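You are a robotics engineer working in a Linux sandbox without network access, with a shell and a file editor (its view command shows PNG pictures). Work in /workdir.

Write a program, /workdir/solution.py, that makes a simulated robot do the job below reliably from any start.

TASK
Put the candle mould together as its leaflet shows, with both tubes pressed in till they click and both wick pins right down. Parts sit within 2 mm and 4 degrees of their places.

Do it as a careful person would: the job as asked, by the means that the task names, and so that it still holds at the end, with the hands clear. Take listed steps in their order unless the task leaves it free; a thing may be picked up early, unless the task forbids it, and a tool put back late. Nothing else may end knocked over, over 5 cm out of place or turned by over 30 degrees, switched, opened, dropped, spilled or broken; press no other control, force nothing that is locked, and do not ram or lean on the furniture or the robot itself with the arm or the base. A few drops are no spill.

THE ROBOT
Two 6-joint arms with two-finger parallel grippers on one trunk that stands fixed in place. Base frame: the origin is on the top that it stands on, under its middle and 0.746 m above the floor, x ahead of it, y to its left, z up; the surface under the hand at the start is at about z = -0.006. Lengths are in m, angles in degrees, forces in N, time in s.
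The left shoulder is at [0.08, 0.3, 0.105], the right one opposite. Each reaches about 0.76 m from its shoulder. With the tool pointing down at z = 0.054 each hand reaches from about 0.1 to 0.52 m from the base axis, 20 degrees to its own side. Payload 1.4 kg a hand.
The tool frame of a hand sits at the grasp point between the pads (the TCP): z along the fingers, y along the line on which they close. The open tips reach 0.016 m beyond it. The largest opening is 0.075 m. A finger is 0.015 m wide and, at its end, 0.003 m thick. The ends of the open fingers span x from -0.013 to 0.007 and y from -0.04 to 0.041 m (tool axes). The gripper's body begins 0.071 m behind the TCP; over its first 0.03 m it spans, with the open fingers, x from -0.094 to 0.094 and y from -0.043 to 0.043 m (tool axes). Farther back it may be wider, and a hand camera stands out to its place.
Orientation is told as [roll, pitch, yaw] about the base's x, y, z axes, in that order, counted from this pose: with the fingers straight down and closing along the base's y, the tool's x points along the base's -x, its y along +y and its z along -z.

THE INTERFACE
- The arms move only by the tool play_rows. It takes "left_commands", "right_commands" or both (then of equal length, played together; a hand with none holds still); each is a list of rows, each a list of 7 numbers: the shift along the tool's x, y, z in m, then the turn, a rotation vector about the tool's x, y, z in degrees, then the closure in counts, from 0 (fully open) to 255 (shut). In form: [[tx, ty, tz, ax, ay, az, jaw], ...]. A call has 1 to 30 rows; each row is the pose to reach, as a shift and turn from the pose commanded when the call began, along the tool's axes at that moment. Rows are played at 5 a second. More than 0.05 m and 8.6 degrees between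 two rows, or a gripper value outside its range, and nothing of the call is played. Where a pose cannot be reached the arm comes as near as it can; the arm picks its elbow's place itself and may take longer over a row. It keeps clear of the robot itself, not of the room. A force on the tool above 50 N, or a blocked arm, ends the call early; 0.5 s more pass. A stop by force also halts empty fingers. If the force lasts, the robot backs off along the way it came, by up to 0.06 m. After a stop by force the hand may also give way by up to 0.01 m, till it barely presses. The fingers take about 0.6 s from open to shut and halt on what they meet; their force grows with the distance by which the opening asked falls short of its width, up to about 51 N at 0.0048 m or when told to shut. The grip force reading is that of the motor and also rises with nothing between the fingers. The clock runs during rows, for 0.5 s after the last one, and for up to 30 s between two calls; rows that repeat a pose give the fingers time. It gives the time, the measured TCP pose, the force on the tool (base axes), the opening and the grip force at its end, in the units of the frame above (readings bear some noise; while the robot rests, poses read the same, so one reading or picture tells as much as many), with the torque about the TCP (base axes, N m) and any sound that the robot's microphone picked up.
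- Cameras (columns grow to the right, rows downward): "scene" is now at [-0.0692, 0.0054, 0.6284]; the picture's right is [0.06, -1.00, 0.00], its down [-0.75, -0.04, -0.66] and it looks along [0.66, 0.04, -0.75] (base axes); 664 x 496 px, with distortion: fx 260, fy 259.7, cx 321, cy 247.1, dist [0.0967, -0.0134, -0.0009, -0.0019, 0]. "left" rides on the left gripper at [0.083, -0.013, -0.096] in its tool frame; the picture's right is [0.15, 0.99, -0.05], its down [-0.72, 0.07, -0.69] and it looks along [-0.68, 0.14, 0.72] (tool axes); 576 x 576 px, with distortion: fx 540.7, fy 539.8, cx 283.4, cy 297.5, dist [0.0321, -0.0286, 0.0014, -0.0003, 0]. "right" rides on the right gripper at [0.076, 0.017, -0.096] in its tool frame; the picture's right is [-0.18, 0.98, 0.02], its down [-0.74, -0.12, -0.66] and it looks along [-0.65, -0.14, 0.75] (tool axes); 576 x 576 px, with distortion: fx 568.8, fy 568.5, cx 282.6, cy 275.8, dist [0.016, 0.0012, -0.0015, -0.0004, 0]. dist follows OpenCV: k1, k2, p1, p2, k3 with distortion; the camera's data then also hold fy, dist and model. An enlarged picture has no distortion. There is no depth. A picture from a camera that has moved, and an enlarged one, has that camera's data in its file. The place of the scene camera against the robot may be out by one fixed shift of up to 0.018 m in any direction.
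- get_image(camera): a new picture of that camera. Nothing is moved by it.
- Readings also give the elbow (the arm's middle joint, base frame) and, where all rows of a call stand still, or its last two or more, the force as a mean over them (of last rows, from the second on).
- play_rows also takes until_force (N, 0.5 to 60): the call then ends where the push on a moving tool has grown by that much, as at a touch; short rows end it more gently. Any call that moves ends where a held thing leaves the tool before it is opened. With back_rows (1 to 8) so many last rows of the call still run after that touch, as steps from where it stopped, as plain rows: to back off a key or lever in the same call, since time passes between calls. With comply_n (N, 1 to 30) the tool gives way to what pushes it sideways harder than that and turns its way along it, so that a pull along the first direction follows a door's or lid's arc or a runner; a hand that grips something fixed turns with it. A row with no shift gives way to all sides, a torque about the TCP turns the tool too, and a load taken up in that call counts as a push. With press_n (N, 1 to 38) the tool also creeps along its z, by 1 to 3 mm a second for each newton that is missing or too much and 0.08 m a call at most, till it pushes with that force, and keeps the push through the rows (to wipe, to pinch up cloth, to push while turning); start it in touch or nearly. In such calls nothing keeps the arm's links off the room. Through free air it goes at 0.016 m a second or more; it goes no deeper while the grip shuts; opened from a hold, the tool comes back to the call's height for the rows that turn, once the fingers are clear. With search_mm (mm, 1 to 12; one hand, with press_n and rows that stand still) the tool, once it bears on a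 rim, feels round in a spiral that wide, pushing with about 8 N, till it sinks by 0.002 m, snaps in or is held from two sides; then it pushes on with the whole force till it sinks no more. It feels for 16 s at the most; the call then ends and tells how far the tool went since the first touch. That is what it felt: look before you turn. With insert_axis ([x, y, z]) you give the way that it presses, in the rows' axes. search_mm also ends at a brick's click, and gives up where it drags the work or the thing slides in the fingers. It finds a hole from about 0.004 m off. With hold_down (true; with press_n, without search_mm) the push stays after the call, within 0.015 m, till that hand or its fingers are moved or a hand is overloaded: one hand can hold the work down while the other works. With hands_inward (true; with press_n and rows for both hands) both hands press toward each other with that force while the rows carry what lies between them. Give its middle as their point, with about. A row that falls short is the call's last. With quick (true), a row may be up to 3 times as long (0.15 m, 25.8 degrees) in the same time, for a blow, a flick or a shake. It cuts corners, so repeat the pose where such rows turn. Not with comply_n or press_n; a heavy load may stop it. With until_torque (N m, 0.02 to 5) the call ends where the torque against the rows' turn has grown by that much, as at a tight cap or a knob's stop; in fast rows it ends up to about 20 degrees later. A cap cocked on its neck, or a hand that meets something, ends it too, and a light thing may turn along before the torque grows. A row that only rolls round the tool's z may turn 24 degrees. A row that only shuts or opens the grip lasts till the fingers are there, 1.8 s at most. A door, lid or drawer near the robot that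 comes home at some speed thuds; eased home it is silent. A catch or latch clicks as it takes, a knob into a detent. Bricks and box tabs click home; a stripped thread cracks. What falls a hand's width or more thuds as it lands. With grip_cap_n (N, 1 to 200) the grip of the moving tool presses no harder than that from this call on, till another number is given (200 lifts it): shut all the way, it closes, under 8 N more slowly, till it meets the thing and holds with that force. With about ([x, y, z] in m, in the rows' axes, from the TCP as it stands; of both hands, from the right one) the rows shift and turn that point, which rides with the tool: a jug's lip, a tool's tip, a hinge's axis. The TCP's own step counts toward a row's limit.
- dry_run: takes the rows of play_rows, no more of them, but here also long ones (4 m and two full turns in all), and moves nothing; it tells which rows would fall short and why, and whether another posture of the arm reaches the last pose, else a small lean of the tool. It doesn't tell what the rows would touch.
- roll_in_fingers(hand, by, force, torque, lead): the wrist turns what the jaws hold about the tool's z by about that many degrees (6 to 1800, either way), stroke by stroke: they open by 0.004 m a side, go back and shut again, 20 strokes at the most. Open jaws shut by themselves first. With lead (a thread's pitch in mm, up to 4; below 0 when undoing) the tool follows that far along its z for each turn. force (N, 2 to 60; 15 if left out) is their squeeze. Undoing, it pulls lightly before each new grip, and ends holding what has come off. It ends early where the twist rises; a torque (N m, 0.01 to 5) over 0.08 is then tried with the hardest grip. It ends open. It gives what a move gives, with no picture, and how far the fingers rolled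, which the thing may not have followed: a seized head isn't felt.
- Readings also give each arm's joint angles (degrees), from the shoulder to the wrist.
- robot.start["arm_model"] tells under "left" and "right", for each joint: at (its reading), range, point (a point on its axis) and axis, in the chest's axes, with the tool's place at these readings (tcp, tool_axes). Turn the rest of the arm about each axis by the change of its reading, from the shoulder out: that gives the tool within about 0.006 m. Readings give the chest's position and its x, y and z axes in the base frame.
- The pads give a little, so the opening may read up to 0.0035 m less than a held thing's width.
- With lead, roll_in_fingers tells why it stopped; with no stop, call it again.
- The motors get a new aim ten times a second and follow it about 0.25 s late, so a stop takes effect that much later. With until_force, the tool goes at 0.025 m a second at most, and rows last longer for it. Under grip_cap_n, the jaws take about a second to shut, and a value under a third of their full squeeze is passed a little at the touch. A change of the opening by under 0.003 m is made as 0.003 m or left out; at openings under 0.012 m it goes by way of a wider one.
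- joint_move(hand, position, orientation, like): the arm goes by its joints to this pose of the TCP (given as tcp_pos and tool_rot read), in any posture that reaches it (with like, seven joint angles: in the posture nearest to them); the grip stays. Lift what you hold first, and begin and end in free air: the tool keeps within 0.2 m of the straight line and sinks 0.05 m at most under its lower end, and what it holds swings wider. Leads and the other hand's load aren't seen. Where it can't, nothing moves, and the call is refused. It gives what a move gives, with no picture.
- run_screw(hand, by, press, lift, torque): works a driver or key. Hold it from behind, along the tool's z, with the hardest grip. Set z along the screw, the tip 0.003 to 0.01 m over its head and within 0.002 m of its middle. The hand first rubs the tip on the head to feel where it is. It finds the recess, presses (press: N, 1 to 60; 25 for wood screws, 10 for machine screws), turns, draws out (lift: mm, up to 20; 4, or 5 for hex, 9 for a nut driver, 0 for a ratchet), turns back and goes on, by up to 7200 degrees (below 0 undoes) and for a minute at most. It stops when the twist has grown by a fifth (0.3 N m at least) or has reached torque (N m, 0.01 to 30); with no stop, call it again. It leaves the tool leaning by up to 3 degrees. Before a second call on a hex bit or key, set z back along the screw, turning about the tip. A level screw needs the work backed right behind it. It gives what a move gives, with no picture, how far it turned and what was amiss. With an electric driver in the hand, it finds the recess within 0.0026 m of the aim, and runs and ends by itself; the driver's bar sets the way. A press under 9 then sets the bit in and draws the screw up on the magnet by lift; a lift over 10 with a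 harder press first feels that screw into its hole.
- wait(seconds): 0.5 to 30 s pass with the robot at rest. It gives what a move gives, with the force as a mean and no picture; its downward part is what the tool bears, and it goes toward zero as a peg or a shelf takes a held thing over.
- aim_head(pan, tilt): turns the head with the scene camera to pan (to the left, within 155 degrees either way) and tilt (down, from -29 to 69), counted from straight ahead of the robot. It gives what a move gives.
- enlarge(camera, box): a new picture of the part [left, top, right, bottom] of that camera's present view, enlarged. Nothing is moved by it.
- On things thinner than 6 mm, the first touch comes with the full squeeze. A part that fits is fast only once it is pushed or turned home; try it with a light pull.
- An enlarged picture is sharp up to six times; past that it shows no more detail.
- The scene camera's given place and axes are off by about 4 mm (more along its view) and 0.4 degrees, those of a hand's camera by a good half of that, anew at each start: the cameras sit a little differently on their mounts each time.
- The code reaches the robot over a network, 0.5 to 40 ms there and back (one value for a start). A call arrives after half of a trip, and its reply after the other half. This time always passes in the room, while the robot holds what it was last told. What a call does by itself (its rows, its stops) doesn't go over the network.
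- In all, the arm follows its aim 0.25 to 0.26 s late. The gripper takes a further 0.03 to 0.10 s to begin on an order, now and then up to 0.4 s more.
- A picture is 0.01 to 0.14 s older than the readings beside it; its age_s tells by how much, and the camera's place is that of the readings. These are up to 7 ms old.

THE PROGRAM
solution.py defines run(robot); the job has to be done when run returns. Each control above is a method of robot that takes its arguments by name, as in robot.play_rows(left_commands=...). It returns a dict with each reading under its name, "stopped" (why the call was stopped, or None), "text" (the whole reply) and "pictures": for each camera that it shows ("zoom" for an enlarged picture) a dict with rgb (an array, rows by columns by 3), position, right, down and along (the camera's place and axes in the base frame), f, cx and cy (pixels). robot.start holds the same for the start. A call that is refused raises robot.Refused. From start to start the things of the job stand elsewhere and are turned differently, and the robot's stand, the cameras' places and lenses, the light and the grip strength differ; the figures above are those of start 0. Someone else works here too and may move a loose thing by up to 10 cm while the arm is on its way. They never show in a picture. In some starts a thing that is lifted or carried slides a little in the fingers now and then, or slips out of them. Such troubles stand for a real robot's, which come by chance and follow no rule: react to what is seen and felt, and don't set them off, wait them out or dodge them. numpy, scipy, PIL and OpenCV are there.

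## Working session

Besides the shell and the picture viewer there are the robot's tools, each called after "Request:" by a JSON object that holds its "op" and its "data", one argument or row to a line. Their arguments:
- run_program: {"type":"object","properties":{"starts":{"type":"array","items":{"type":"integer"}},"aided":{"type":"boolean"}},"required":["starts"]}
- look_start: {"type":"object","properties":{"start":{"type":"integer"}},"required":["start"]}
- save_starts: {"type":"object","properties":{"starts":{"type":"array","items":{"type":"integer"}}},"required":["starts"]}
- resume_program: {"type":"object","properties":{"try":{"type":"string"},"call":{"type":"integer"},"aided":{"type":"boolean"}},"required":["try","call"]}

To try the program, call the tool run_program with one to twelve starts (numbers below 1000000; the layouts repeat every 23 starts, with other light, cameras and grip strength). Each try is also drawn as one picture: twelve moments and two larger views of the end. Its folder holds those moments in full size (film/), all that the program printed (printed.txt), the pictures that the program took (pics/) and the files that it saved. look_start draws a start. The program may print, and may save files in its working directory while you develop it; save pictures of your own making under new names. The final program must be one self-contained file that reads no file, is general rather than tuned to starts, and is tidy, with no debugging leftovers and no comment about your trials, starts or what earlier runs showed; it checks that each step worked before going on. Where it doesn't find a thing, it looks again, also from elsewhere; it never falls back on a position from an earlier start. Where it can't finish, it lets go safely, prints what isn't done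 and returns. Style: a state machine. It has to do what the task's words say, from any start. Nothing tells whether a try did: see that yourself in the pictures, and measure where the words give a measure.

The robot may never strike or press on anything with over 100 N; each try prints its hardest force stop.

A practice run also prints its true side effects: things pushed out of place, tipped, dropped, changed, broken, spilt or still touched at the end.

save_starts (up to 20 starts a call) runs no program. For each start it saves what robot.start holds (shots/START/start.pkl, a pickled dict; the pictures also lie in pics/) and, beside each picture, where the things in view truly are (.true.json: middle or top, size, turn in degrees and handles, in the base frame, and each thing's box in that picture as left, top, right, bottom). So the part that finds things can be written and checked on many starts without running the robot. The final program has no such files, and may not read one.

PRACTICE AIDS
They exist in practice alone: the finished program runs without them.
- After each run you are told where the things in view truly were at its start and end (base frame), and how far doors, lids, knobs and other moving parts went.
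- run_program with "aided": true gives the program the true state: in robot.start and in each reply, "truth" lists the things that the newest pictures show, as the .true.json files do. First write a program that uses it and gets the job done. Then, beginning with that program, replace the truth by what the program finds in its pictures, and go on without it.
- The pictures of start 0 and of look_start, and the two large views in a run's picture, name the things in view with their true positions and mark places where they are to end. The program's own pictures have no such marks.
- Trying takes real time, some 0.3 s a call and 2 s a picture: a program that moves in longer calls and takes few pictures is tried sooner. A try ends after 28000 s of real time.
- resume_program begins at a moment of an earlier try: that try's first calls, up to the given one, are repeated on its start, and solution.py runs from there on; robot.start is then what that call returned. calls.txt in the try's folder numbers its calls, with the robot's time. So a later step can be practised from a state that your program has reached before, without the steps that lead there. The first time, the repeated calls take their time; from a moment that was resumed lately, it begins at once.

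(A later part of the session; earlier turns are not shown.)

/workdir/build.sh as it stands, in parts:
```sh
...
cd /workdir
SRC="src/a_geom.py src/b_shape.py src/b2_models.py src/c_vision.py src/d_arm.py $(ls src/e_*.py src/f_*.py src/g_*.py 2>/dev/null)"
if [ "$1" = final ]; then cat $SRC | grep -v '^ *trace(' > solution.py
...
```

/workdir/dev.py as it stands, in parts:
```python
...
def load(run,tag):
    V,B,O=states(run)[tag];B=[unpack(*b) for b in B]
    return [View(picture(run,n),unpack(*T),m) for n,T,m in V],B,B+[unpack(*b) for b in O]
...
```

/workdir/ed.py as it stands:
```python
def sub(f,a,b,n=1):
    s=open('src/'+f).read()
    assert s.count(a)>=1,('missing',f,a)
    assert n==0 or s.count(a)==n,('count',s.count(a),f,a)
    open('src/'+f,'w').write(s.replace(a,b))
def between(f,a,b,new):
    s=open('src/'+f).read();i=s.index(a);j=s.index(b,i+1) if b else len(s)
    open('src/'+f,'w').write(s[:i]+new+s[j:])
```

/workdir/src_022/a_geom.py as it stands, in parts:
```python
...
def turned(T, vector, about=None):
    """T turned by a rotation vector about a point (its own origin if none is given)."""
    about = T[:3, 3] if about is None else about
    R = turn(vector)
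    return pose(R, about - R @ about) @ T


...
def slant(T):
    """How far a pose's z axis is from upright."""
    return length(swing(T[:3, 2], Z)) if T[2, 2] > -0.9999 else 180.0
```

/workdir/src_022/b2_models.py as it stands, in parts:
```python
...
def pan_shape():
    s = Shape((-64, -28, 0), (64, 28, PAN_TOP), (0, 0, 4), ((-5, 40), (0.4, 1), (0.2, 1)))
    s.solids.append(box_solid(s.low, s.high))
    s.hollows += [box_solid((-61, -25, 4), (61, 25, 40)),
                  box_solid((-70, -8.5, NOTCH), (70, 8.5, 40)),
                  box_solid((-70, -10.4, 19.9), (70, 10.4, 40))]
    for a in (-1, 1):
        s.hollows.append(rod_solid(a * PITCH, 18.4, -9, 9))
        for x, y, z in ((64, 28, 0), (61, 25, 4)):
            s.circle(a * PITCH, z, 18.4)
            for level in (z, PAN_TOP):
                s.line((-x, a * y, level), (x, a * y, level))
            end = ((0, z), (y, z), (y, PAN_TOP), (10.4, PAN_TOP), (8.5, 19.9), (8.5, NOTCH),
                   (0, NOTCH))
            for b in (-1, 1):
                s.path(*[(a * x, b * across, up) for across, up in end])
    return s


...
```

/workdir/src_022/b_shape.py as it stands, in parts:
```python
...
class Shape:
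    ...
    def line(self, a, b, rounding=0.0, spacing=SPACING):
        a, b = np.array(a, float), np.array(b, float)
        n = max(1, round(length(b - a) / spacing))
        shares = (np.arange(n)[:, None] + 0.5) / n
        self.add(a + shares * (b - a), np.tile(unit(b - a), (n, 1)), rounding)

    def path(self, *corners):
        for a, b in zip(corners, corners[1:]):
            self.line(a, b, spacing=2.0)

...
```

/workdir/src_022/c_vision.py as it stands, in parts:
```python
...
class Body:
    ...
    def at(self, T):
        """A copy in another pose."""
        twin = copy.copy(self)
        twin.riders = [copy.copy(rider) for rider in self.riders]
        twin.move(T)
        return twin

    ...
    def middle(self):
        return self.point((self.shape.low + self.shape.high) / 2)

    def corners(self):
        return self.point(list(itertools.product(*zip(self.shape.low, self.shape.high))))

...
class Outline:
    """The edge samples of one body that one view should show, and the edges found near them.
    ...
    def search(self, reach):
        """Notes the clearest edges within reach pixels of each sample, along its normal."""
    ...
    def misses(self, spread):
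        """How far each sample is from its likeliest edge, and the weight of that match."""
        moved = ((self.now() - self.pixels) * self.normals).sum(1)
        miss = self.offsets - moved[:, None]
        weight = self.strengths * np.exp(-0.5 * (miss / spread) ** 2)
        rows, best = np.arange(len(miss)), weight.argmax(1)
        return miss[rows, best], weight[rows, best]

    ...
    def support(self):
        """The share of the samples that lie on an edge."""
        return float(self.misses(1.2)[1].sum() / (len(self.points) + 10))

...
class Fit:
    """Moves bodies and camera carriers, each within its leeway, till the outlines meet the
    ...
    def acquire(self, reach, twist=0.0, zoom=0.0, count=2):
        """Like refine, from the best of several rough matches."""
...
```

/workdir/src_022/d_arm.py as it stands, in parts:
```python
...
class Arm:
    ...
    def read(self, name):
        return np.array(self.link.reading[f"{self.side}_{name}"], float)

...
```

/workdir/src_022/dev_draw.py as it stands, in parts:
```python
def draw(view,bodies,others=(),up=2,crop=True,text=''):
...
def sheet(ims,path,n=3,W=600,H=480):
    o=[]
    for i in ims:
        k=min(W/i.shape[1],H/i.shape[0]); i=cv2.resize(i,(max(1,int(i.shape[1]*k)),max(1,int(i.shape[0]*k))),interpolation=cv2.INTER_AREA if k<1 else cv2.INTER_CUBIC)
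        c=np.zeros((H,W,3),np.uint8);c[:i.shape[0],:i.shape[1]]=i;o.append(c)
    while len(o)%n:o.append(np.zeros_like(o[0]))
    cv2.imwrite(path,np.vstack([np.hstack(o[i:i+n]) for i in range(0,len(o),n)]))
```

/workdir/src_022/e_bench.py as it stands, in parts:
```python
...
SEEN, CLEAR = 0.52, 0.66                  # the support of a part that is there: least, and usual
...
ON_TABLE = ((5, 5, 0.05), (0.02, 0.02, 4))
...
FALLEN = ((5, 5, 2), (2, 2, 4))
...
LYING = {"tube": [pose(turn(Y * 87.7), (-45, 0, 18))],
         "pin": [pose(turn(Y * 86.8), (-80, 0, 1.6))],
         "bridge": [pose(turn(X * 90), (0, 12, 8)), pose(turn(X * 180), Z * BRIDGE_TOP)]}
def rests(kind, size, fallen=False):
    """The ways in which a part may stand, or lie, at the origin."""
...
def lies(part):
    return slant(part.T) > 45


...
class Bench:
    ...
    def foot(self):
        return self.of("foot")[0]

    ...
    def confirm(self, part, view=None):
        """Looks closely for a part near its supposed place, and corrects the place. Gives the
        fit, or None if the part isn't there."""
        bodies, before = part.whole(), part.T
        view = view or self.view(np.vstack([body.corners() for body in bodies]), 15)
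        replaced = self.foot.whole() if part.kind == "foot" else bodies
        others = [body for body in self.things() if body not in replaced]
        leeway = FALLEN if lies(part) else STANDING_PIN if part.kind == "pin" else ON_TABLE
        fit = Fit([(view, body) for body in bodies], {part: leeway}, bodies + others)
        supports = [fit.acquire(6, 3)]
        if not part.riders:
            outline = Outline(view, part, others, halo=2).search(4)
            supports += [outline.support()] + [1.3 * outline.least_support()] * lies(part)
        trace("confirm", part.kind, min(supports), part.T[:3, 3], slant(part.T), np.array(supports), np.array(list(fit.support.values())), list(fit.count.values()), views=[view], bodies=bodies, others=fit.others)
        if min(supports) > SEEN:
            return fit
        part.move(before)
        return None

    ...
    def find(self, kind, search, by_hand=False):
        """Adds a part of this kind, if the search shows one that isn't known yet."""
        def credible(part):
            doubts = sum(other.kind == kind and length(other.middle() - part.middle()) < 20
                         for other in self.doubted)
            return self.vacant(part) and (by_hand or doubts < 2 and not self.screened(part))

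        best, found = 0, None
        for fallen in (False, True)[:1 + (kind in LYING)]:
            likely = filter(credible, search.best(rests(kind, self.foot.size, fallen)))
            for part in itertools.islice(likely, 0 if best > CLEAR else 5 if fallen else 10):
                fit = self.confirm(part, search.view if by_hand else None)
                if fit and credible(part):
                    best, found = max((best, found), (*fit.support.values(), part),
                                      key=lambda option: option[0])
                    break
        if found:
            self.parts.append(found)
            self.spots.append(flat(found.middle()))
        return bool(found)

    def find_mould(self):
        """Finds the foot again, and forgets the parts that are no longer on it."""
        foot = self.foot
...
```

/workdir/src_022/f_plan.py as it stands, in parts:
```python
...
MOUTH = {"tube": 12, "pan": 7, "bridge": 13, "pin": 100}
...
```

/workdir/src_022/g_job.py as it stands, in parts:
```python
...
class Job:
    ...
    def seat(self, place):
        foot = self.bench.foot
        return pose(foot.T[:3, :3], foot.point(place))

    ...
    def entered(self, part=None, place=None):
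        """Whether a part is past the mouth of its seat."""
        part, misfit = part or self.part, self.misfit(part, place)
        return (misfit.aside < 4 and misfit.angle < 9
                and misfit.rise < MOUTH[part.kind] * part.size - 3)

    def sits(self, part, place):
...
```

```bash
cd /workdir && awk '$1>=476 && $1<=486' runs/022_start14/trace.txt | grep confirm | cut -c1-200; grep -h "confirm bridge" runs/019*/trace.txt | awk '{print $5}' | sort -n | uniq -c | tr '\n' ';'; echo; cat src/c_vision.py
```

```text
 479  898 confirm foot 0.50 [262.01  34.86   0.34] 0.17 [0.5] [0.66 0.41 0.46 0.83 0.07 0.02] [237 60 61 400 283 77] <160>
 481  906 confirm foot 0.49 [262.17  35.08   0.01] 0.02 [0.49] [0.63 0.39 0.37 0.82 0.07 0.03] [237 59 61 399 282 77] <161>
 482  908 confirm foot 0.46 [262.1   34.67   0.  ] 0.02 [0.46] [0.71 0.53 0.53 0.67 0.05 0.01] [238 60 62 402 284 77] <162>
 483  909 confirm foot 0.18 [476.85 -78.06   0.  ] 0.00 [0.18] [0.06 0.02 0.17 0.15 0.37 0.08] [237 62 62 331 285 80] <163>
 484  911 confirm foot 0.21 [296.92  32.49   0.  ] 0.00 [0.21] [0.14 0.08 0.27 0.28 0.27 0.01] [243 59 62 357 282 76] <164>
 485  913 confirm foot 0.50 [262.01  34.86   0.34] 0.17 [0.5] [0.66 0.4  0.46 0.83 0.07 0.02] [237 60 61 400 283 77] <165>
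 486  914 confirm foot 0.50 [262.01  34.87   0.34] 0.17 [0.5] [0.66 0.42 0.46 0.83 0.07 0.02] [237 60 61 400 283 77] <166>
      1 0.24;      1 0.77;      3 0.78;      1 0.79;      2 0.87;      2 0.88;     21 0.89;     12 0.90;      7 0.91;      5 0.92;      1 0.93;     10 0.94;

# --------------------------------------------------------------------------
# Vision: fitting the models' edges to pictures
# --------------------------------------------------------------------------

class Body:
    """Something with a pose: a part, a hand, or the head (which has no shape)."""

    def __init__(self, kind, T, shape=None, size=1.0):
        self.kind, self.T, self.shape, self.size = kind, T, shape, size
        self.riders = []

    def at(self, T):
        """A copy in another pose."""
        twin = copy.copy(self)
        twin.riders = [copy.copy(rider) for rider in self.riders]
        twin.move(T)
        return twin

    def whole(self):
        return [self] + self.riders

    def move(self, T):
        """Takes this pose, and the parts that are built onto it go along."""
        for rider in self.riders:
            rider.T = T @ np.linalg.inv(self.T) @ rider.T
        self.T = T

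    def point(self, p):
        return apply(self.T, np.multiply(p, self.size))

    def middle(self):
        return self.point((self.shape.low + self.shape.high) / 2)

    def corners(self):
        return self.point(list(itertools.product(*zip(self.shape.low, self.shape.high))))

    def distance(self, points):
        return self.shape.distance(apply(inverse(self.T), points) / self.size) * self.size

    def balls(self):
        centres, radii = self.shape.balls
        return self.point(centres), radii * self.size

    def height(self):
        """How far its lowest point is over the table."""
        centres, radii = self.balls()
        return float((centres[:, 2] - radii).min())

    def gap(self, other):
        """About how far it is from another body."""
        a, b = self.corners(), other.corners()
        rough = length(np.maximum(np.maximum(a.min(0) - b.max(0), b.min(0) - a.max(0)), 0))
        if rough > 40:
            return rough
        return float(min((body.distance(centres) - radii).min() for body, (centres, radii)
                         in ((self, other.balls()), (other, self.balls()))))

    def hides(self, points, eye):
        """For each point, whether this body lies between it and the eye."""
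        start = apply(inverse(self.T), points) / self.size
        ray = apply(inverse(self.T), eye) / self.size - start
        way = unit(ray) + 1e-9
        ends = np.array([self.shape.low - start, self.shape.high - start]) / way
        near = np.maximum(ends.min(0).max(1), 0)
        far = np.minimum(ends.max(0).min(1), np.linalg.norm(ray, axis=1) - 25)
        hidden = far > near
        if hidden.any():
            steps = near[hidden, None] + (far - near)[hidden, None] * np.linspace(0, 1, 40) ** 1.5
            samples = start[hidden, None] + steps[..., None] * way[hidden, None]
            hidden[hidden] = self.shape.distance(samples).min(1) < -0.15
        return hidden


def camera_pose(picture):
    axes = np.column_stack([picture["right"], picture["down"], picture["along"]])
    return pose(Rotation.from_matrix(axes).as_matrix(), np.multiply(picture["position"], 1000))


class View:
    """A picture without distortion, from a camera that is mounted on a carrier."""

    def __init__(self, picture, carrier, mount):
        self.carrier, self.mount = carrier, mount
        self.focal = np.array([picture["f"], picture.get("fy", picture["f"])])
        self.centre = np.array([picture["cx"], picture["cy"]])
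        self.rgb = np.ascontiguousarray(picture["rgb"])
        if "dist" in picture:
            K = np.vstack([np.column_stack([np.diag(self.focal), self.centre]), Z])
            maps = cv2.initUndistortRectifyMap(K, np.array(picture["dist"], float), None, K,
                                               self.rgb.shape[1::-1], cv2.CV_32FC1)
            self.rgb = cv2.remap(self.rgb, *maps, cv2.INTER_CUBIC, borderMode=cv2.BORDER_REPLICATE)
        self.extent = np.array(self.rgb.shape[1::-1])
        self.tone = np.log(cv2.GaussianBlur(self.rgb.astype(np.float32), (0, 0), 0.8) + 60)
        self.slopes = [cv2.Scharr(self.tone, -1, 1 - i, i) / 32 for i in (0, 1)]

    def camera(self):
        return self.carrier.T @ self.mount

    def project(self, points):
        p = apply(inverse(self.camera()), points)
        return p[..., :2] / np.maximum(p[..., 2:], 1.0) * self.focal + self.centre

    def ray(self, pixel):
        return self.camera()[:3, :3] @ unit([*((pixel - self.centre) / self.focal), 1])

    def on_level(self, pixel, z):
        eye, ray = self.camera()[:3, 3], self.ray(pixel)
        return eye + ray * (z - eye[2]) / ray[2]

    def inside(self, pixels, border=4):
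        return ((pixels > border) & (pixels < self.extent - 1 - border)).all(-1)

    def shows(self, colour, points):
        """For each point, whether the picture has this colour there."""
        rgb = sample(np.exp(self.tone) - 60, self.project(points)) / 255
        hsv = cv2.cvtColor(rgb.reshape(1, -1, 3).clip(0, 1), cv2.COLOR_RGB2HSV).reshape(rgb.shape)
        hsv[..., 0] = (hsv[..., 0] + 90) % 360 - 90
        low, high = np.transpose(colour)
        return ((hsv >= low) & (hsv <= high)).all(-1)

    def edge_field(self, shrink):
        """Edge strength times the cosine and the sine of twice the edge's direction."""
        gx, gy = self.slopes
        tensor = np.dstack([(gx * gx - gy * gy).sum(2), 2 * (gx * gy).sum(2)])
        tensor = cv2.GaussianBlur(tensor, (0, 0), 0.8)
        energy = np.linalg.norm(tensor, axis=2, keepdims=True)
        field = cv2.GaussianBlur(tensor / (energy + 0.03 ** 2), (0, 0), 0.7 * shrink)
        return field[::shrink, ::shrink]


def correlate(field, pixels, normals, n):
    """How well an outline (as complex numbers) meets an edge field at each shift up to n."""
    cells = np.rint(np.column_stack([pixels.real, pixels.imag])).astype(int)
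    low, span = cells.min(0), np.ptp(cells, axis=0) + 1
    doubled = normals ** 2 / len(cells)
    stamp = np.zeros((*span[::-1], 2), np.float32)
    np.add.at(stamp, tuple((cells - low).T[::-1]), np.column_stack([doubled.real, doubled.imag]))
    window = cv2.warpAffine(field, np.column_stack([np.eye(2), n - low]), (span + 2 * n).tolist())
    return cv2.matchTemplate(window, stamp, cv2.TM_CCORR)


def peaks(scores, count):
    """The highest local maxima of a map, as (score, row, column)."""
    scores = scores.astype(np.float32)
    rows, columns = np.nonzero(scores >= cv2.dilate(scores, np.ones((7, 7))))
    order = np.argsort(-scores[rows, columns])[:count]
    return [(float(scores[r, c]), r, c) for r, c in zip(rows[order], columns[order])]


def sample(image, pixels):
    grid = pixels.reshape(len(pixels), -1, 2).astype(np.float32)
    values = cv2.remap(image, grid, None, cv2.INTER_LINEAR)
    return values.reshape(*pixels.shape[:-1], -1)


class Outline:
    """The edge samples of one body that one view should show, and the edges found near them.
    Samples within a halo (mm) of what stands in front of the body are left out."""

    def __init__(self, view, body, others=(), border=4, halo=0):
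        self.view, self.body = view, body
        eye = view.camera()[:3, 3]
        edges = body.shape.edges
        sight = edges[:, :3] - apply(inverse(body.T), eye) / body.size
        across = np.cross(edges[:, 3:6], unit(sight))
        points = edges[:, :3] + unit(across) * edges[:, 6:]
        keep = np.linalg.norm(across, axis=1) > 0.2
        keep &= view.inside(view.project(body.point(points)), border)
        others = [view.carrier if b.kind == view.carrier.kind else b for b in others]
        for other in [body] + [b for b in others if b is not body]:
            for shift in {0} if other is body else {-halo, halo}:
                if keep.any():
                    probes = points[keep] + shift * unit(across[keep])
                    keep[keep] = ~other.hides(body.point(probes), eye)
        self.points, self.tangents = points[keep], edges[keep, 3:6]
        self.pixels = self.now()
        ahead = view.project(body.point(self.points + 0.1 * self.tangents))
        self.along = unit(ahead - self.pixels)
        self.normals = self.along[:, ::-1] * (1, -1)
        self.offsets = self.strengths = np.zeros((len(self.points), 1))

    def now(self):
        return self.view.project(self.body.point(self.points))

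    def search(self, reach):
        """Notes the clearest edges within reach pixels of each sample, along its normal."""
        if not len(self.points):
            return self
        steps = np.arange(-reach - 1, reach + 2.0)
        grid = (self.pixels[:, None, None] + steps[:, None, None] * self.normals[:, None, None]
                + np.linspace(-2.4, 2.4, 5)[:, None] * self.along[:, None, None])
        gx, gy = (sample(slope, grid).mean(2) for slope in self.view.slopes)
        across, along = (np.linalg.norm(gx * d[:, :1, None] + gy * d[:, 1:, None], axis=2)
                         for d in (self.normals, self.along))
        before, here, after = across[:, :-2], across[:, 1:-1], across[:, 2:]
        clear = np.maximum(here - 1.5 * along[:, 1:-1], 0) * ((here > before) & (here >= after))
        offsets = steps[1:-1] + (after - before) / np.maximum(2 * (2 * here - before - after), 1e-6)
        best = np.argsort(-clear, axis=1)[:, :6]
        clear = np.take_along_axis(clear, best, 1)
        self.offsets = np.where(clear > 0, np.take_along_axis(offsets, best, 1), 0)
        self.strengths = clear ** 2 / (clear ** 2 + 0.012 ** 2)
        return self

    def drawn_by(self, offsets):
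        """A copy whose samples each have one edge, this far along their normals."""
        drawn = copy.copy(self)
        drawn.offsets, drawn.strengths = offsets[:, None], np.ones((len(offsets), 1))
        return drawn

    def misses(self, spread):
        """How far each sample is from its likeliest edge, and the weight of that match."""
        moved = ((self.now() - self.pixels) * self.normals).sum(1)
        miss = self.offsets - moved[:, None]
        weight = self.strengths * np.exp(-0.5 * (miss / spread) ** 2)
        rows, best = np.arange(len(miss)), weight.argmax(1)
        return miss[rows, best], weight[rows, best]

    def pull(self):
        """The samples in the room, and how each one's pixel follows it along its normal."""
        points, camera = self.body.point(self.points), self.view.camera()
        p = apply(inverse(camera), points)
        n = self.normals * self.view.focal / p[:, 2:]
        return points, np.column_stack([n, -(n * p[:, :2]).sum(1) / p[:, 2]]) @ camera[:3, :3].T

    def support(self):
        """The share of the samples that lie on an edge."""
        return float(self.misses(1.2)[1].sum() / (len(self.points) + 10))

    def least_support(self):
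        """The same for the worst third of them, from the body's lower end to its upper."""
        weights = self.misses(1.2)[1][np.argsort(self.points[:, 2])]
        return min(third.sum() / (len(third) + 1) for third in np.array_split(weights, 3))


class Fit:
    """Moves bodies and camera carriers, each within its leeway, till the outlines meet the
    pictures' edges. A leeway is the likely error in shift and in turn, in the room's axes."""

    def __init__(self, pairs, leeways, others=()):
        self.pairs, self.others = pairs, others
        self.free, self.support, self.count = list(leeways), {}, {}
        self.priors = [body.T for body in self.free]
        spreads = [np.broadcast_to(s, 3) for pair in leeways.values() for s in pair]
        self.stiffness = 1 / np.concatenate(spreads) ** 2

    def drift(self):
        return np.concatenate([[*(body.T[:3, 3] - T[:3, 3]), *turn_of(body.T @ inverse(T))]
                               for body, T in zip(self.free, self.priors)])

    def step(self, outlines, spread):
        H, g = np.diag(self.stiffness), -self.stiffness * self.drift()
        for outline in outlines:
            miss, weight = outline.misses(spread)
            points, pull = outline.pull()
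            J = np.zeros((len(points), len(g)))
            for i, body in enumerate(self.free):
                sign = (outline.body in [body] + body.riders) - (body is outline.view.carrier)
                if not sign:
                    continue
                lever = np.radians(np.cross(points - body.T[:3, 3], pull))
                J[:, 6 * i:6 * i + 6] = sign * np.hstack([pull, lever])
            weight = weight / (1.5 * min(spread, 6)) ** 2
            H, g = H + J.T * weight @ J, g + J.T @ (weight * miss)
        for body, d in zip(self.free, np.linalg.solve(H, g).reshape(-1, 6)):
            body.move(shifted(turned(body.T, d[3:]), d[:3]))

    def outlines(self, border=4):
        return [Outline(view, body, self.others, border) for view, body in self.pairs]

    def refine(self, spreads=(4, 2.8, 2)):
        for stage in (spreads, (1.5, 1.1, 0.9)):
            outlines = [o.search(int(2.5 * stage[0] + 1)) for o in self.outlines()]
            for spread in np.repeat(stage, 3):
                self.step(outlines, spread)
        self.support = {(o.view, o.body): o.support() for o in outlines}
        self.count = {(o.view, o.body): len(o.points) for o in outlines}
        return np.average(list(self.support.values()), weights=np.add(list(self.count.values()), 1))

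    def absent(self):
        """The bodies that should be in plain view, but whose edges aren't there."""
        return [body for view, body in self.pairs
                if self.count[view, body] > 50 and self.support[view, body] < 0.3]

    def guesses(self, view, reach, twist, zoom, count):
        """Slides (by up to reach mm), twists and zooms a view's outlines as one over its
        picture, and gives them drawn to each of the best places."""
        bodies = [body for v, body in self.pairs if v is view]
        depth = np.mean([length(body.middle() - view.camera()[:3, 3]) for body in bodies])
        reach = reach * view.focal[0] / max(depth, 120)
        outlines = [Outline(view, body, self.others, -reach / 2) for body in bodies]
        pixels = np.vstack([o.pixels for o in outlines]) @ (1, 1j)
        if len(pixels) < 10:
            return []
        normals = np.vstack([o.normals for o in outlines]) @ (1, 1j)
        shrink = 3 if reach > 45 else 2
        n, field = int(reach / shrink) + 1, view.edge_field(shrink)
        middle, found = pixels.mean(), []
        stride = 2.2 * shrink / np.abs(pixels - middle).max()
        grids = [np.arange(-round(r / stride), round(r / stride) + 1) * stride
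                 for r in (zoom, np.radians(twist))]
        squares = np.linspace(-1, 1, 2 * n + 1) ** 2
        for grow, angle in itertools.product(*grids):
            moved = middle + (pixels - middle) * np.exp(grow + 1j * angle)
            scores = correlate(field, moved / shrink, normals * np.exp(1j * angle), n)
            scores -= 0.02 * (squares[:, None] + squares)
            found += [(score, moved + complex(column - n, row - n) * shrink)
                      for score, row, column in peaks(scores, count)]
        taken = []
        for _, moved in sorted(found, key=lambda f: -f[0]):
            if len(taken) < count and all(np.abs(moved - t).mean() > 3 * shrink for t in taken):
                taken.append(moved)
        cuts = np.cumsum([len(o.points) for o in outlines])
        wanted = [np.split(((moved - pixels) * normals.conj()).real, cuts) for moved in taken]
        return [[o.drawn_by(offsets) for o, offsets in zip(outlines, parts)] for parts in wanted]

    def acquire(self, reach, twist=0.0, zoom=0.0, count=2):
        """Like refine, from the best of several rough matches."""
        views = dict.fromkeys(view for view, _ in self.pairs)
        guesses = [self.guesses(view, reach, twist, zoom, count) for view in views]
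        trials = [[]] + sum(guesses, [])
        trials += [a[0] + b[0] for a, b in itertools.combinations(filter(None, guesses), 2)]
        start, results = [body.T for body in self.free], []
        for outlines in trials:
            self.place(start)
            for _ in range(4):
                self.step(outlines, 1000)
            score = self.refine() - 0.001 * (self.stiffness * self.drift() ** 2).sum()
            results.append((score, [body.T for body in self.free]))
        self.place(max(results, key=lambda result: result[0])[1])
        return self.refine((1.5,))

    def place(self, poses):
        for body, T in zip(self.free, poses):
            body.move(T)


class Search:
    """Slides bodies over a stretch of the table and scores their outlines against those edges
    in a picture that don't belong to known bodies."""

    CELL, STOREY, RIM = 2.0, 10.0, 66
    DIRECTIONS = np.array([heading(angle) for angle in range(0, 180, 15)] + [Z])

    def __init__(self, view, known, low, high):
        self.view, self.field = view, view.edge_field(1)
        for body in known:
            radius = int(2.5 * view.focal[0] / length(body.middle() - view.camera()[:3, 3])) + 1
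            for pixel in Outline(view, body, known).pixels.round().astype(int).tolist():
                cv2.circle(self.field, pixel, radius, (0, 0), -1)
        self.anchor = np.append(np.add(low, high) / 2, 0)
        rim = self.RIM * self.CELL
        axes = [np.arange(a - rim, b + rim, self.CELL) for a, b in zip(low, high)]
        self.grid = np.stack(np.meshgrid(*axes, 0.0, indexing="ij"), -1)[:, :, 0]
        self.storeys, self.tints = {}, {}

    def storey(self, level):
        """For each direction, how clearly an edge runs that way at each place on a level."""
        if level not in self.storeys:
            points = self.grid + Z * level * self.STOREY
            pixels = self.view.project(points)
            field = (sample(self.field, pixels) @ (1, -1j)).astype(np.complex64)
            steps = np.dstack([(self.view.project(points + d) - pixels) @ (1, 1j) for d in (X, Y, Z)])
            doubled = (steps @ self.DIRECTIONS.T).astype(np.complex64) ** 2
            maps = np.maximum(-(field[..., None] * doubled).real / (np.abs(doubled) + 1e-9), 0)
            maps = cv2.blur(cv2.dilate(maps, np.ones((2, 2))), (2, 2), anchor=(0, 0))
            self.storeys[level] = np.ascontiguousarray(np.moveaxis(maps, 2, 0))
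        return self.storeys[level]

    def tint(self, colour, height):
        if (colour, height) not in self.tints:
            self.tints[colour, height] = self.view.shows(colour, self.grid + Z * height)
        return self.tints[colour, height]

    def window(self, point):
        """The part of a map that a point of a body passes over."""
        first = np.rint(point[:2] / self.CELL).clip(-self.RIM, self.RIM).astype(int) + self.RIM
        return tuple(slice(i, i + n - 2 * self.RIM) for i, n in zip(first, self.grid.shape))

    def scores(self, body):
        whole = body.at(shifted(body.T, self.anchor)).whole()
        outlines = [Outline(self.view, part, whole, -1e4) for part in whole]
        samples = np.vstack([np.hstack([o.body.point(o.points) - self.anchor,
                                        o.tangents @ o.body.T[:3, :3].T]) for o in outlines])
        points, tangents = np.hsplit(samples[::max(1, len(samples) // 120)], 2)
        eye = self.view.camera()[:3, 3] - self.anchor
        levels = np.rint(points[:, 2:] / self.STOREY)
        points += (eye - points) * (levels * self.STOREY - points[:, 2:]) / (eye - points)[:, 2:]
        ways = np.abs(tangents @ self.DIRECTIONS.T).argmax(1)
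        total = sum(self.storey(level)[way][self.window(point)]
                    for level, way, point in zip(levels.ravel(), ways, points))
        spots = body.point(np.multiply(body.shape.spot, [(1, 1, 1), (-1, -1, 1)]))
        tint = np.any([self.tint(body.shape.colour, round(spot[2]))[self.window(spot)]
                       for spot in spots], axis=0)
        return total / len(points) * (0.6 + 0.4 * tint)

    def best(self, bodies):
        """Places for any of these bodies, which are given at the origin; the likeliest first."""
        found = [(score, body, self.grid[i + self.RIM, j + self.RIM])
                 for body in bodies for score, i, j in peaks(self.scores(body), 40)]
        taken = []
        for _, body, place in sorted(found, key=lambda f: -f[0])[:600]:
            body = body.at(shifted(body.T, place))
            if all(length(body.middle() - middle) > 6 for middle in taken):
                taken.append(body.middle())
                yield body
```

```bash
cd /workdir && cat > /tmp/e1.py <<'EOF'
from ed import *
sub('g_job.py','''        """Whether a part is past the mouth of its seat."""
        part, misfit = part or self.part, self.misfit(part, place)
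        return (misfit.aside < 4 and misfit.angle < 9
                and misfit.rise < MOUTH[part.kind] * part.size - 3)
''','''        """Whether a part is past the mouth of its seat. A pin's point alone sticks in the hole."""
        aside, rise, angle = self.misfit(part, place)
        part = part or self.part
        depth = 1.3 if part.kind == "pin" and aside < 1.8 else 3
        return aside < 4 and angle < 9 and rise < MOUTH[part.kind] * part.size - depth
''')
between('e_bench.py','''        best, found = 0, None
        for fallen in''','''        if found:
            self.parts.append(found)''','''        best, found = 0, None
        for fallen in (False, True)[:1 + (kind in LYING)]:
            likely = filter(credible, search.best(rests(kind, self.foot.size, fallen)))
            for part in itertools.islice(likely, 0 if best > CLEAR else 5 if fallen else 10):
                view = search.view if by_hand else self.view(part.corners(), 15)
                fits = {part: self.confirm(part, view)}
                if not (fits[part] and credible(part)):
                    continue
                if kind == "bridge":
                    rolled = part.at(turned(part.T, part.T[:3, 0] * 180, part.middle()))
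                    fits[rolled] = self.confirm(rolled, view)
                for option, fit in fits.items():
                    if fit and fit.support[view, option] > best:
                        best, found = fit.support[view, option], option
                break
''')
sub('e_bench.py','''        if not part.riders:
            outline = Outline''','''        if part.riders:
            supports = [max(*supports, fit.support[view, part] - 0.08)]
        else:
            outline = Outline''')
EOF
cat ed.py; python3 - <<'EOF'
import sys; sys.path.insert(0,'/workdir')
exec(open('/tmp/e1.py').read())
EOF
sed -n '/def find(self/,/return bool(found)/p' src/e_bench.py
cat > t_flip.py <<'EOF'
exec(open('dev.py').read().split("if __name__")[0])
import re
def trace(*a,**k): pass
for run in sorted(glob.glob('runs/019*')+glob.glob('runs/022*')+glob.glob('runs/017*')):
    if not os.path.exists(run+'/trace.txt'): continue
    name=os.path.basename(run)
    L=[l for l in open(run+'/trace.txt') if 'confirm bridge' in l and float(l.split()[4])>0.52]
    out=[]
    for l in L[:1]+L[-1:]:
        V,B,O=load(name,int(re.search(r'<(\d+)>',l).group(1)))
        v,p=V[0],B[0]; r=p.at(turned(p.T,p.T[:3,0]*180,p.middle()))
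        s=[Fit([(v,b)],{b:FALLEN if lies(b) else ON_TABLE},[b]+O[1:]).acquire(6,3) for b in (p,r)]
        out.append('%3.0f %.2f %.2f'%(slant(p.T),*s))
    print(name,out)
EOF
python3 t_flip.py
```

```text
def sub(f,a,b,n=1):
    s=open('src/'+f).read()
    assert s.count(a)>=1,('missing',f,a)
    assert n==0 or s.count(a)==n,('count',s.count(a),f,a)
    open('src/'+f,'w').write(s.replace(a,b))
def between(f,a,b,new):
    s=open('src/'+f).read();i=s.index(a);j=s.index(b,i+1) if b else len(s)
    open('src/'+f,'w').write(s[:i]+new+s[j:])
    def find(self, kind, search, by_hand=False):
        """Adds a part of this kind, if the search shows one that isn't known yet."""
        def credible(part):
            doubts = sum(other.kind == kind and length(other.middle() - part.middle()) < 20
                         for other in self.doubted)
            return self.vacant(part) and (by_hand or doubts < 2 and not self.screened(part))

        best, found = 0, None
        for fallen in (False, True)[:1 + (kind in LYING)]:
            likely = filter(credible, search.best(rests(kind, self.foot.size, fallen)))
            for part in itertools.islice(likely, 0 if best > CLEAR else 5 if fallen else 10):
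                view = search.view if by_hand else self.view(part.corners(), 15)
                fits = {part: self.confirm(part, view)}
                if not (fits[part] and credible(part)):
                    continue
                if kind == "bridge":
                    rolled = part.at(turned(part.T, part.T[:3, 0] * 180, part.middle()))
                    fits[rolled] = self.confirm(rolled, view)
                for option, fit in fits.items():
                    if fit and fit.support[view, option] > best:
                        best, found = fit.support[view, option], option
                break
        if found:
            self.parts.append(found)
            self.spots.append(flat(found.middle()))
        return bool(found)
017_start1 ['  0 0.92 0.85', '  0 0.93 0.85']
017_start10 ['  0 0.89 0.77', '  0 0.90 0.78']
017_start11 ['  0 0.85 0.78', '  0 0.85 0.78']
017_start17 ['  0 0.94 0.84', '  0 0.95 0.84']
017_start2 ['  0 0.88 0.77', '  0 0.91 0.77']
017_start3 ['  0 0.91 0.75', '  0 0.92 0.75']
017_start4 ['  0 0.81 0.84', '  0 0.79 0.83']
017_start5 ['  0 0.74 0.82', '  0 0.74 0.82']
017_start6 ['  0 0.88 0.71', '  0 0.90 0.72']
017_start7 ['  0 0.89 0.72', '  0 0.89 0.73']
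017_start8 ['  0 0.89 0.75', '  0 0.88 0.72']
017_start9 ['  0 0.89 0.76', '  0 0.89 0.75']
019_start100 ['  0 0.91 0.74', '  0 0.91 0.73']
019_start101 ['  0 0.91 0.76', '  0 0.89 0.76']
019_start102 ['  0 0.87 0.76', '  0 0.89 0.75']
019_start103 ['  0 0.90 0.82', '  0 0.90 0.82']
019_start104 ['  0 0.89 0.74', '  0 0.87 0.75']
019_start105 ['  0 0.89 0.73', '  0 0.92 0.73']
019_start106 ['  0 0.88 0.73', '  0 0.90 0.74']
019_start107 ['  0 0.94 0.85', '  0 0.94 0.84']
019_start109 ['  0 0.93 0.82', '  0 0.94 0.83']
019_start110 ['  0 0.89 0.76', '  0 0.89 0.76']
019_start112 ['  0 0.91 0.74', '  0 0.89 0.73']
019_start97 ['  0 0.79 0.83', '  0 0.77 0.83']
022_start0 ['  0 0.91 0.81', '  0 0.92 0.81']
022_start11 ['  0 0.85 0.78', '  0 0.84 0.77']
022_start14 ['  0 0.90 0.71', '  0 0.66 0.88']
022_start3 ['  0 0.91 0.75', '  0 0.85 0.82']
022_start6 ['  0 0.88 0.72', '  0 0.89 0.72']
```

```bash
cd /workdir && cat > t_flip.py <<'EOF'
exec(open('dev.py').read().split("if __name__")[0])
import re
def trace(*a,**k): pass
ims=[]
for run in sorted(glob.glob('runs/019*')+glob.glob('runs/02[012]*')+glob.glob('runs/017*')):
    if not os.path.exists(run+'/trace.txt'): continue
    name=os.path.basename(run)
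    L=[l for l in open(run+'/trace.txt') if 'confirm bridge' in l and float(l.split()[4])>0.52]
    out=[]
    for l in L[-1:]:
        V,B,O=load(name,int(re.search(r'<(\d+)>',l).group(1)))
        v,p=V[0],B[0]; r=p.at(turned(p.T,p.T[:3,0]*180,p.middle()))
        s=[Fit([(v,b)],{b:FALLEN if lies(b) else ON_TABLE},[b]+O[1:]).acquire(6,3) for b in (p,r)]
        e=[]
        for b in (p,r):
            o=Outline(v,b,O[1:]).search(4); w=o.misses(1.2)[1]; m=np.abs(o.points[:,0])>60
            e+=[w[m].mean(),w.sum()]
        out.append('%3.0f %.2f %.2f | ends %.2f %.2f | sums %.0f %.0f | z %.1f'%(slant(p.T),*s,e[0],e[2],e[1],e[3],r.middle()[2]-p.middle()[2]))
        if name in('017_start5','017_start4','022_start14'): ims+=[draw(v,[b],O[1:],text=name,crop=True) for b in (p,r)]
    print(name,out)
sheet(ims,'v/a.jpg',2,600,400)
EOF
python3 t_flip.py
```

```text
017_start1 ['  0 0.93 0.85 | ends 0.92 0.71 | sums 321 296 | z 3.3']
017_start10 ['  0 0.90 0.78 | ends 0.81 0.47 | sums 310 270 | z 2.4']
017_start11 ['  0 0.85 0.78 | ends 0.85 0.59 | sums 292 270 | z 5.6']
017_start17 ['  0 0.95 0.84 | ends 0.95 0.95 | sums 326 297 | z 1.9']
017_start2 ['  0 0.91 0.77 | ends 0.82 0.42 | sums 310 266 | z 1.9']
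017_start3 ['  0 0.92 0.75 | ends 0.87 0.38 | sums 316 259 | z 2.4']
017_start4 ['  0 0.79 0.83 | ends 0.86 0.67 | sums 273 292 | z 2.2']
017_start5 ['  0 0.74 0.82 | ends 0.78 0.59 | sums 255 286 | z 2.2']
017_start6 ['  0 0.90 0.72 | ends 0.79 0.29 | sums 308 251 | z 2.3']
017_start7 ['  0 0.89 0.73 | ends 0.79 0.33 | sums 306 255 | z 2.3']
017_start8 ['  0 0.88 0.72 | ends 0.75 0.47 | sums 302 253 | z 3.3']
017_start9 ['  0 0.89 0.75 | ends 0.77 0.44 | sums 304 263 | z 3.2']
019_start100 ['  0 0.91 0.73 | ends 0.87 0.36 | sums 313 256 | z 3.5']
019_start101 ['  0 0.89 0.76 | ends 0.79 0.40 | sums 306 262 | z 3.6']
019_start102 ['  0 0.89 0.75 | ends 0.80 0.38 | sums 306 257 | z 2.5']
019_start103 ['  0 0.90 0.82 | ends 0.90 0.67 | sums 309 285 | z 4.6']
019_start104 ['  0 0.87 0.75 | ends 0.72 0.39 | sums 298 258 | z 2.9']
019_start105 ['  0 0.92 0.73 | ends 0.87 0.34 | sums 314 254 | z 3.8']
019_start106 ['  0 0.90 0.74 | ends 0.80 0.38 | sums 308 259 | z 3.5']
019_start107 ['  0 0.94 0.84 | ends 0.94 0.68 | sums 324 298 | z 3.5']
019_start109 ['  0 0.94 0.83 | ends 0.93 0.92 | sums 323 292 | z 1.9']
019_start110 ['  0 0.89 0.76 | ends 0.78 0.39 | sums 306 262 | z 2.6']
019_start112 ['  0 0.89 0.73 | ends 0.79 0.32 | sums 307 253 | z 3.9']
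019_start97 ['  0 0.77 0.83 | ends 0.74 0.63 | sums 265 290 | z 2.2']
020_start0 ['  0 0.91 0.80 | ends 0.84 0.51 | sums 313 275 | z 1.7']
020_start1 ['  0 0.93 0.86 | ends 0.93 0.73 | sums 322 298 | z 3.1']
020_start11 ['  0 0.85 0.79 | ends 0.85 0.63 | sums 293 273 | z 5.6']
020_start3 ['  0 0.71 0.89 | ends 0.33 0.82 | sums 242 312 | z 0.4']
020_start6 ['  0 0.89 0.72 | ends 0.78 0.29 | sums 307 250 | z 2.3']
020_start7 ['  0 0.89 0.73 | ends 0.77 0.34 | sums 305 255 | z 2.3']
021_start0 ['  0 0.92 0.81 | ends 0.85 0.53 | sums 314 278 | z 1.7']
021_start1 ['  0 0.93 0.85 | ends 0.93 0.70 | sums 322 295 | z 3.0']
021_start11 ['  0 0.84 0.79 | ends 0.83 0.62 | sums 291 273 | z 5.7']
021_start14 ['  0 0.76 0.74 | ends 0.65 0.89 | sums 98 51 | z -5.5']
021_start3 ['  0 0.77 0.76 | ends 0.70 0.98 | sums 99 41 | z -2.8']
021_start6 ['  0 0.88 0.72 | ends 0.75 0.29 | sums 304 250 | z 2.2']
022_start0 ['  0 0.92 0.81 | ends 0.84 0.53 | sums 314 277 | z 1.7']
022_start11 ['  0 0.84 0.77 | ends 0.82 0.58 | sums 289 268 | z 6.4']
022_start14 ['  0 0.66 0.88 | ends 0.36 0.84 | sums 230 310 | z 0.1']
022_start3 ['  0 0.85 0.82 | ends 0.85 0.62 | sums 292 285 | z 4.0']
022_start6 ['  0 0.89 0.72 | ends 0.77 0.30 | sums 306 251 | z 2.2']
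```

View /workdir/v/a.jpg

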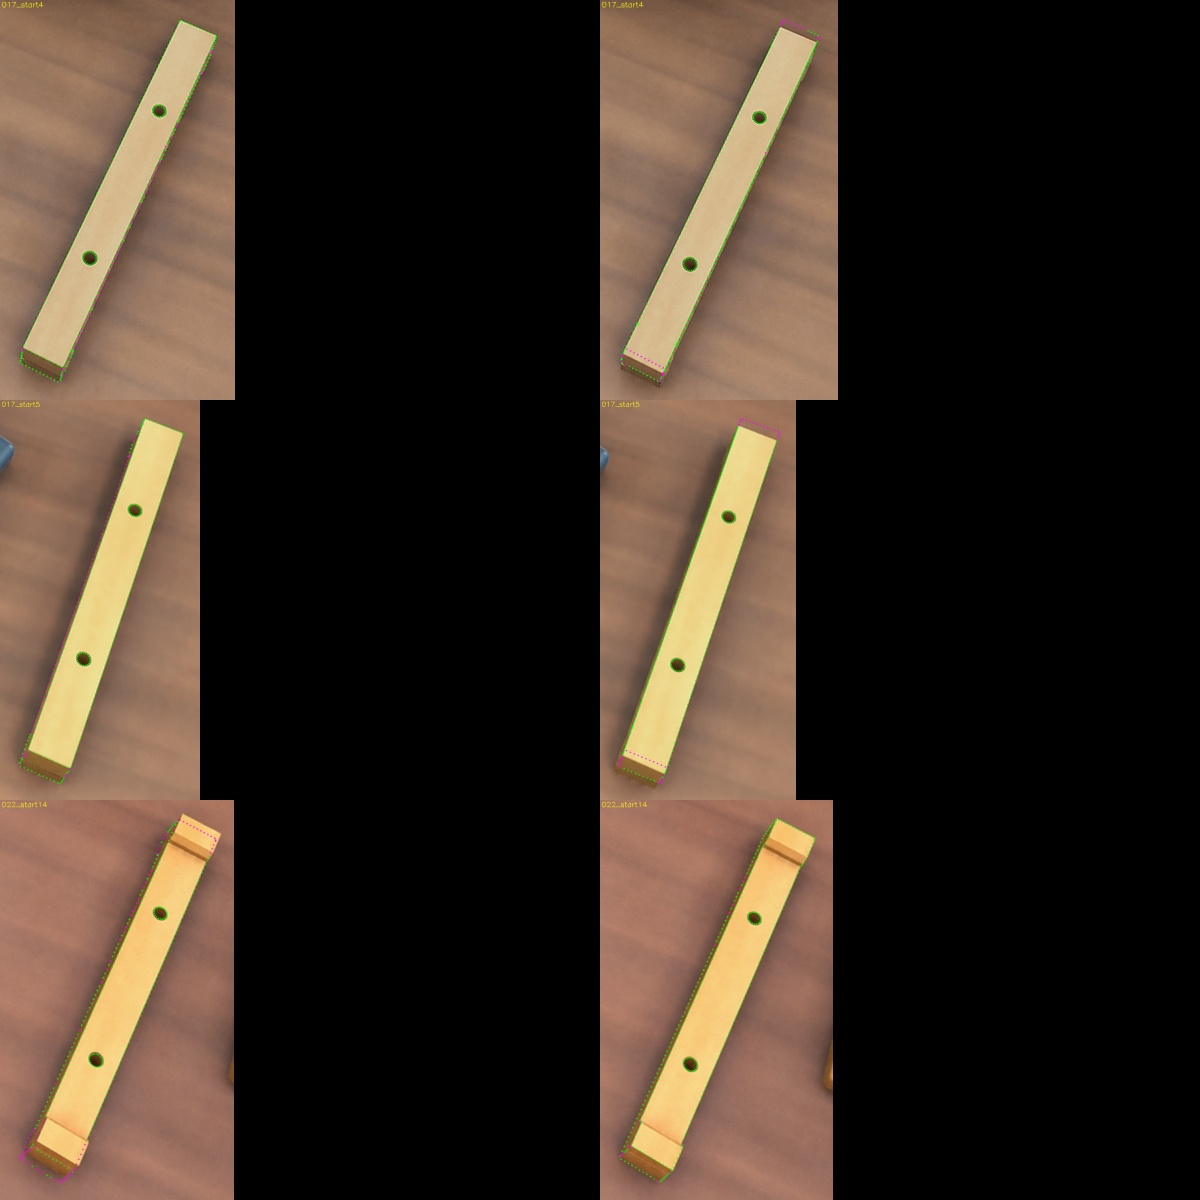

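```bash
cd /workdir && python3 - <<'EOF'
from ed import *
sub('b2_models.py','''        for b in (-1, 1):
            s.path(*[(a * x, b * 8, z) for x, z in side])''','''        for x, z in side[3:6]:
            s.line((a * x, -8, z), (a * x, 8, z), spacing=0.8)
        for b in (-1, 1):
            s.path(*[(a * x, b * 8, z) for x, z in side])''')
EOF
python3 t_flip.py | awk '{print $1,$4,$5,$12,$13}' | paste - - -
```

```text
017_start1 0.93 0.67 321 298	017_start10 0.90 0.60 310 270	017_start11 0.85 0.61 292 272
017_start17 0.95 0.66 326 298	017_start2 0.90 0.60 310 268	017_start3 0.91 0.58 316 259
017_start4 0.79 0.65 273 293	017_start5 0.73 0.64 255 287	017_start6 0.89 0.56 311 252
017_start7 0.88 0.57 307 255	017_start8 0.87 0.56 302 253	017_start9 0.88 0.59 304 265
019_start100 0.91 0.57 313 256	019_start101 0.89 0.59 306 263	019_start102 0.89 0.58 306 258
019_start103 0.90 0.64 309 289	019_start104 0.86 0.58 298 259	019_start105 0.91 0.57 314 256
019_start106 0.89 0.58 311 263	019_start107 0.94 0.66 324 300	019_start109 0.94 0.65 323 292
019_start110 0.89 0.59 306 261	019_start112 0.89 0.56 307 254	019_start97 0.77 0.65 265 291
020_start0 0.91 0.62 313 276	020_start1 0.93 0.67 322 300	020_start11 0.85 0.62 293 278
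020_start3 0.70 0.89 242 401	020_start6 0.89 0.56 309 250	020_start7 0.88 0.57 305 256
021_start0 0.91 0.63 314 280	021_start1 0.93 0.66 322 297	021_start11 0.84 0.61 291 276
021_start14 0.76 0.74 98 51	021_start3 0.77 0.76 99 41	021_start6 0.87 0.56 304 250
022_start0 0.91 0.63 314 280	022_start11 0.84 0.60 289 270	022_start14 0.66 0.88 230 397
022_start3 0.85 0.64 292 285	022_start6 0.88 0.56 308 251	
```

```bash
cd /workdir && python3 - <<'EOF'
from ed import *
sub('e_bench.py','''                    if fit and fit.support[view, option] > best:
''','''                    if fit and fit.support[view, option] > best + 0.05:
''')
EOF
cat build.sh; cat src/a_geom.py src/b_shape.py; grep -n "doubt" fall.py sim.py; ./build.sh final; awk 'length>100{print FILENAME": "FNR": "length}' solution.py; wc -l solution.py; python3 -m pyflakes solution.py; python3 -m pycodestyle --version
```

```text
#!/bin/bash
# usage: build.sh [extra files appended]  (dev build with tracing);  build.sh final
cd /workdir
SRC="src/a_geom.py src/b_shape.py src/b2_models.py src/c_vision.py src/d_arm.py $(ls src/e_*.py src/f_*.py src/g_*.py 2>/dev/null)"
if [ "$1" = final ]; then cat $SRC | grep -v '^ *trace(' > solution.py
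else cat $SRC src/dev_draw.py src/dev_trace.py "$@" > solution.py; fi
python3 -c "import ast;ast.parse(open('solution.py').read())"
import collections
import contextlib
import copy
import functools
import itertools

import cv2
import numpy as np
from scipy.spatial import ConvexHull
from scipy.spatial.transform import Rotation

X, Y, Z = np.eye(3)
FINGERS_DOWN = np.diag([-1.0, 1.0, -1.0])
LOOKING_AHEAD = np.column_stack([Y, Z, X])      # of a hand's camera, which hangs upside down


# --------------------------------------------------------------------------
# Poses: 4 x 4 matrices, in millimetres; angles in degrees
# --------------------------------------------------------------------------

def unit(v):
    v = np.asarray(v, float)
    return v / (np.linalg.norm(v, axis=-1, keepdims=True) + 1e-12)


def length(v):
    return float(np.linalg.norm(v))


def turn(vector):
    """The rotation matrix of a rotation vector."""
    return cv2.Rodrigues(np.radians(np.asarray(vector, float)))[0]


def turn_of(R):
    """The rotation vector of a rotation matrix."""
    return Rotation.from_matrix(R[:3, :3]).as_rotvec(degrees=True)


def pose(R=np.eye(3), p=(0, 0, 0)):
    T = np.eye(4)
    T[:3, :3], T[:3, 3] = R, p
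    return T


def inverse(T):
    return pose(T[:3, :3].T, -T[:3, :3].T @ T[:3, 3])


def apply(T, points):
    return np.asarray(points, float) @ T[:3, :3].T + T[:3, 3]


def shifted(T, shift):
    return pose(T[:3, :3], T[:3, 3] + shift)


def scaled(T, size):
    return pose(T[:3, :3], T[:3, 3] * size)


def turned(T, vector, about=None):
    """T turned by a rotation vector about a point (its own origin if none is given)."""
    about = T[:3, 3] if about is None else about
    R = turn(vector)
    return pose(R, about - R @ about) @ T


def blend(A, B, share):
    """The pose that lies this share of the way from A to B."""
    return shifted(turned(A, share * turn_of(B @ inverse(A))), share * (B[:3, 3] - A[:3, 3]))


def apart(A, B):
    """The distance and the angle between two poses."""
    return length(A[:3, 3] - B[:3, 3]), length(turn_of(A @ inverse(B)))


def swing(a, b):
    """The least rotation vector that takes direction a to direction b."""
    axis = np.cross(a, b)
    return unit(axis) * np.degrees(np.arctan2(length(axis), np.dot(a, b)))


def bearing(v):
    return float(np.degrees(np.arctan2(v[1], v[0])))


def heading(angle):
    return turn(Z * angle)[:, 0]


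def flat(v):
    return np.asarray(v, float) * (1, 1, 0)


def slant(T):
    """How far a pose's z axis is from upright."""
    return length(swing(T[:3, 2], Z)) if T[2, 2] > -0.9999 else 180.0

# --------------------------------------------------------------------------
# Models of the parts: edges to look for, solids that hide and obstruct
# --------------------------------------------------------------------------

def box_solid(low, high, rounding=0.0):
    middle = (np.array(low) + high) / 2
    half = (np.array(high) - low) / 2 - rounding

    def distance(p):
        d = np.abs(p - middle) - half
        return np.linalg.norm(np.maximum(d, 0), axis=-1) + np.minimum(d.max(-1), 0) - rounding
    return distance


def rod_solid(x, radius, z0, z1, rounding=0.0):
    def distance(p):
        a = np.hypot(p[..., 0] - x, p[..., 1]) - radius + rounding
        b = np.abs(p[..., 2] - (z0 + z1) / 2) - (z1 - z0) / 2 + rounding
        outside = np.hypot(np.maximum(a, 0), np.maximum(b, 0))
        return outside + np.minimum(np.maximum(a, b), 0) - rounding
    return distance


def hull_solid(corners):
    faces = np.unique(ConvexHull(np.reshape(corners, (-1, 3))).equations.round(6), axis=0)
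    return lambda p: (p @ faces[:, :3].T + faces[:, 3]).max(-1)


class Shape:
    """Each edge sample is a row: point, tangent, and the signed radius of a rounded edge,
    whose outline lies that far from the point, square to the line of sight.
    The spot is a point that shows the part's colour: ranges of hue, saturation and value."""

    SPACING = 3.0

    def __init__(self, low, high, spot=None, colour=None):
        self.low, self.high = np.array(low, float), np.array(high, float)
        self.spot, self.colour = spot, colour
        self.edges = np.zeros((0, 7))
        self.solids, self.hollows = [], []

    def add(self, points, tangents, rounding):
        for radius in {rounding, -rounding}:
            rows = np.column_stack([points, tangents, np.full(len(points), radius)])
            self.edges = np.vstack([self.edges, rows])

    def line(self, a, b, rounding=0.0, spacing=SPACING):
        a, b = np.array(a, float), np.array(b, float)
        n = max(1, round(length(b - a) / spacing))
        shares = (np.arange(n)[:, None] + 0.5) / n
        self.add(a + shares * (b - a), np.tile(unit(b - a), (n, 1)), rounding)

    def path(self, *corners):
        for a, b in zip(corners, corners[1:]):
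            self.line(a, b, spacing=2.0)

    def circle(self, x, z, radius, rounding=0.0, n=36):
        out = np.array([heading(a) for a in np.arange(n) * 360 / n])
        self.add(out * radius + (x, 0, z), np.cross(Z, out), rounding)

    def box(self, low, high, rounding=0.0):
        self.solids.append(box_solid(low, high, rounding))
        corners = itertools.product(*zip(np.add(low, rounding), np.subtract(high, rounding)))
        for a, b in itertools.combinations(corners, 2):
            if np.count_nonzero(np.subtract(a, b)) == 1:
                self.line(a, b, rounding)

    def rod(self, x, radius, z0, z1, rounding=0.0, spacing=SPACING):
        self.solids.append(rod_solid(x, radius, z0, z1, rounding))
        self.line((x, 0, z0 + rounding), (x, 0, z1 - rounding), radius, spacing)

    def balls(self):
        """Centres and radii of balls that fill out its edges."""
        centres, radii = self.edges[::3, :3], np.abs(self.edges[::3, 6])
        return centres, np.clip(-self.distance(centres), 0, radii)

    def distance(self, p):
        d = np.min([solid(p) for solid in self.solids], axis=0)
        for hollow in self.hollows:
            d = np.maximum(d, -hollow(p))
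        return d

fall.py:19:    b.first_look=first_look2;b.doubt=lambda p:None
solution.py: 683: 102
solution.py: 770: 101
solution.py: 785: 101
solution.py: 1091: 101
2136 solution.py
python3.13: No module named pyflakes
python3.13: No module named pycodestyle
```

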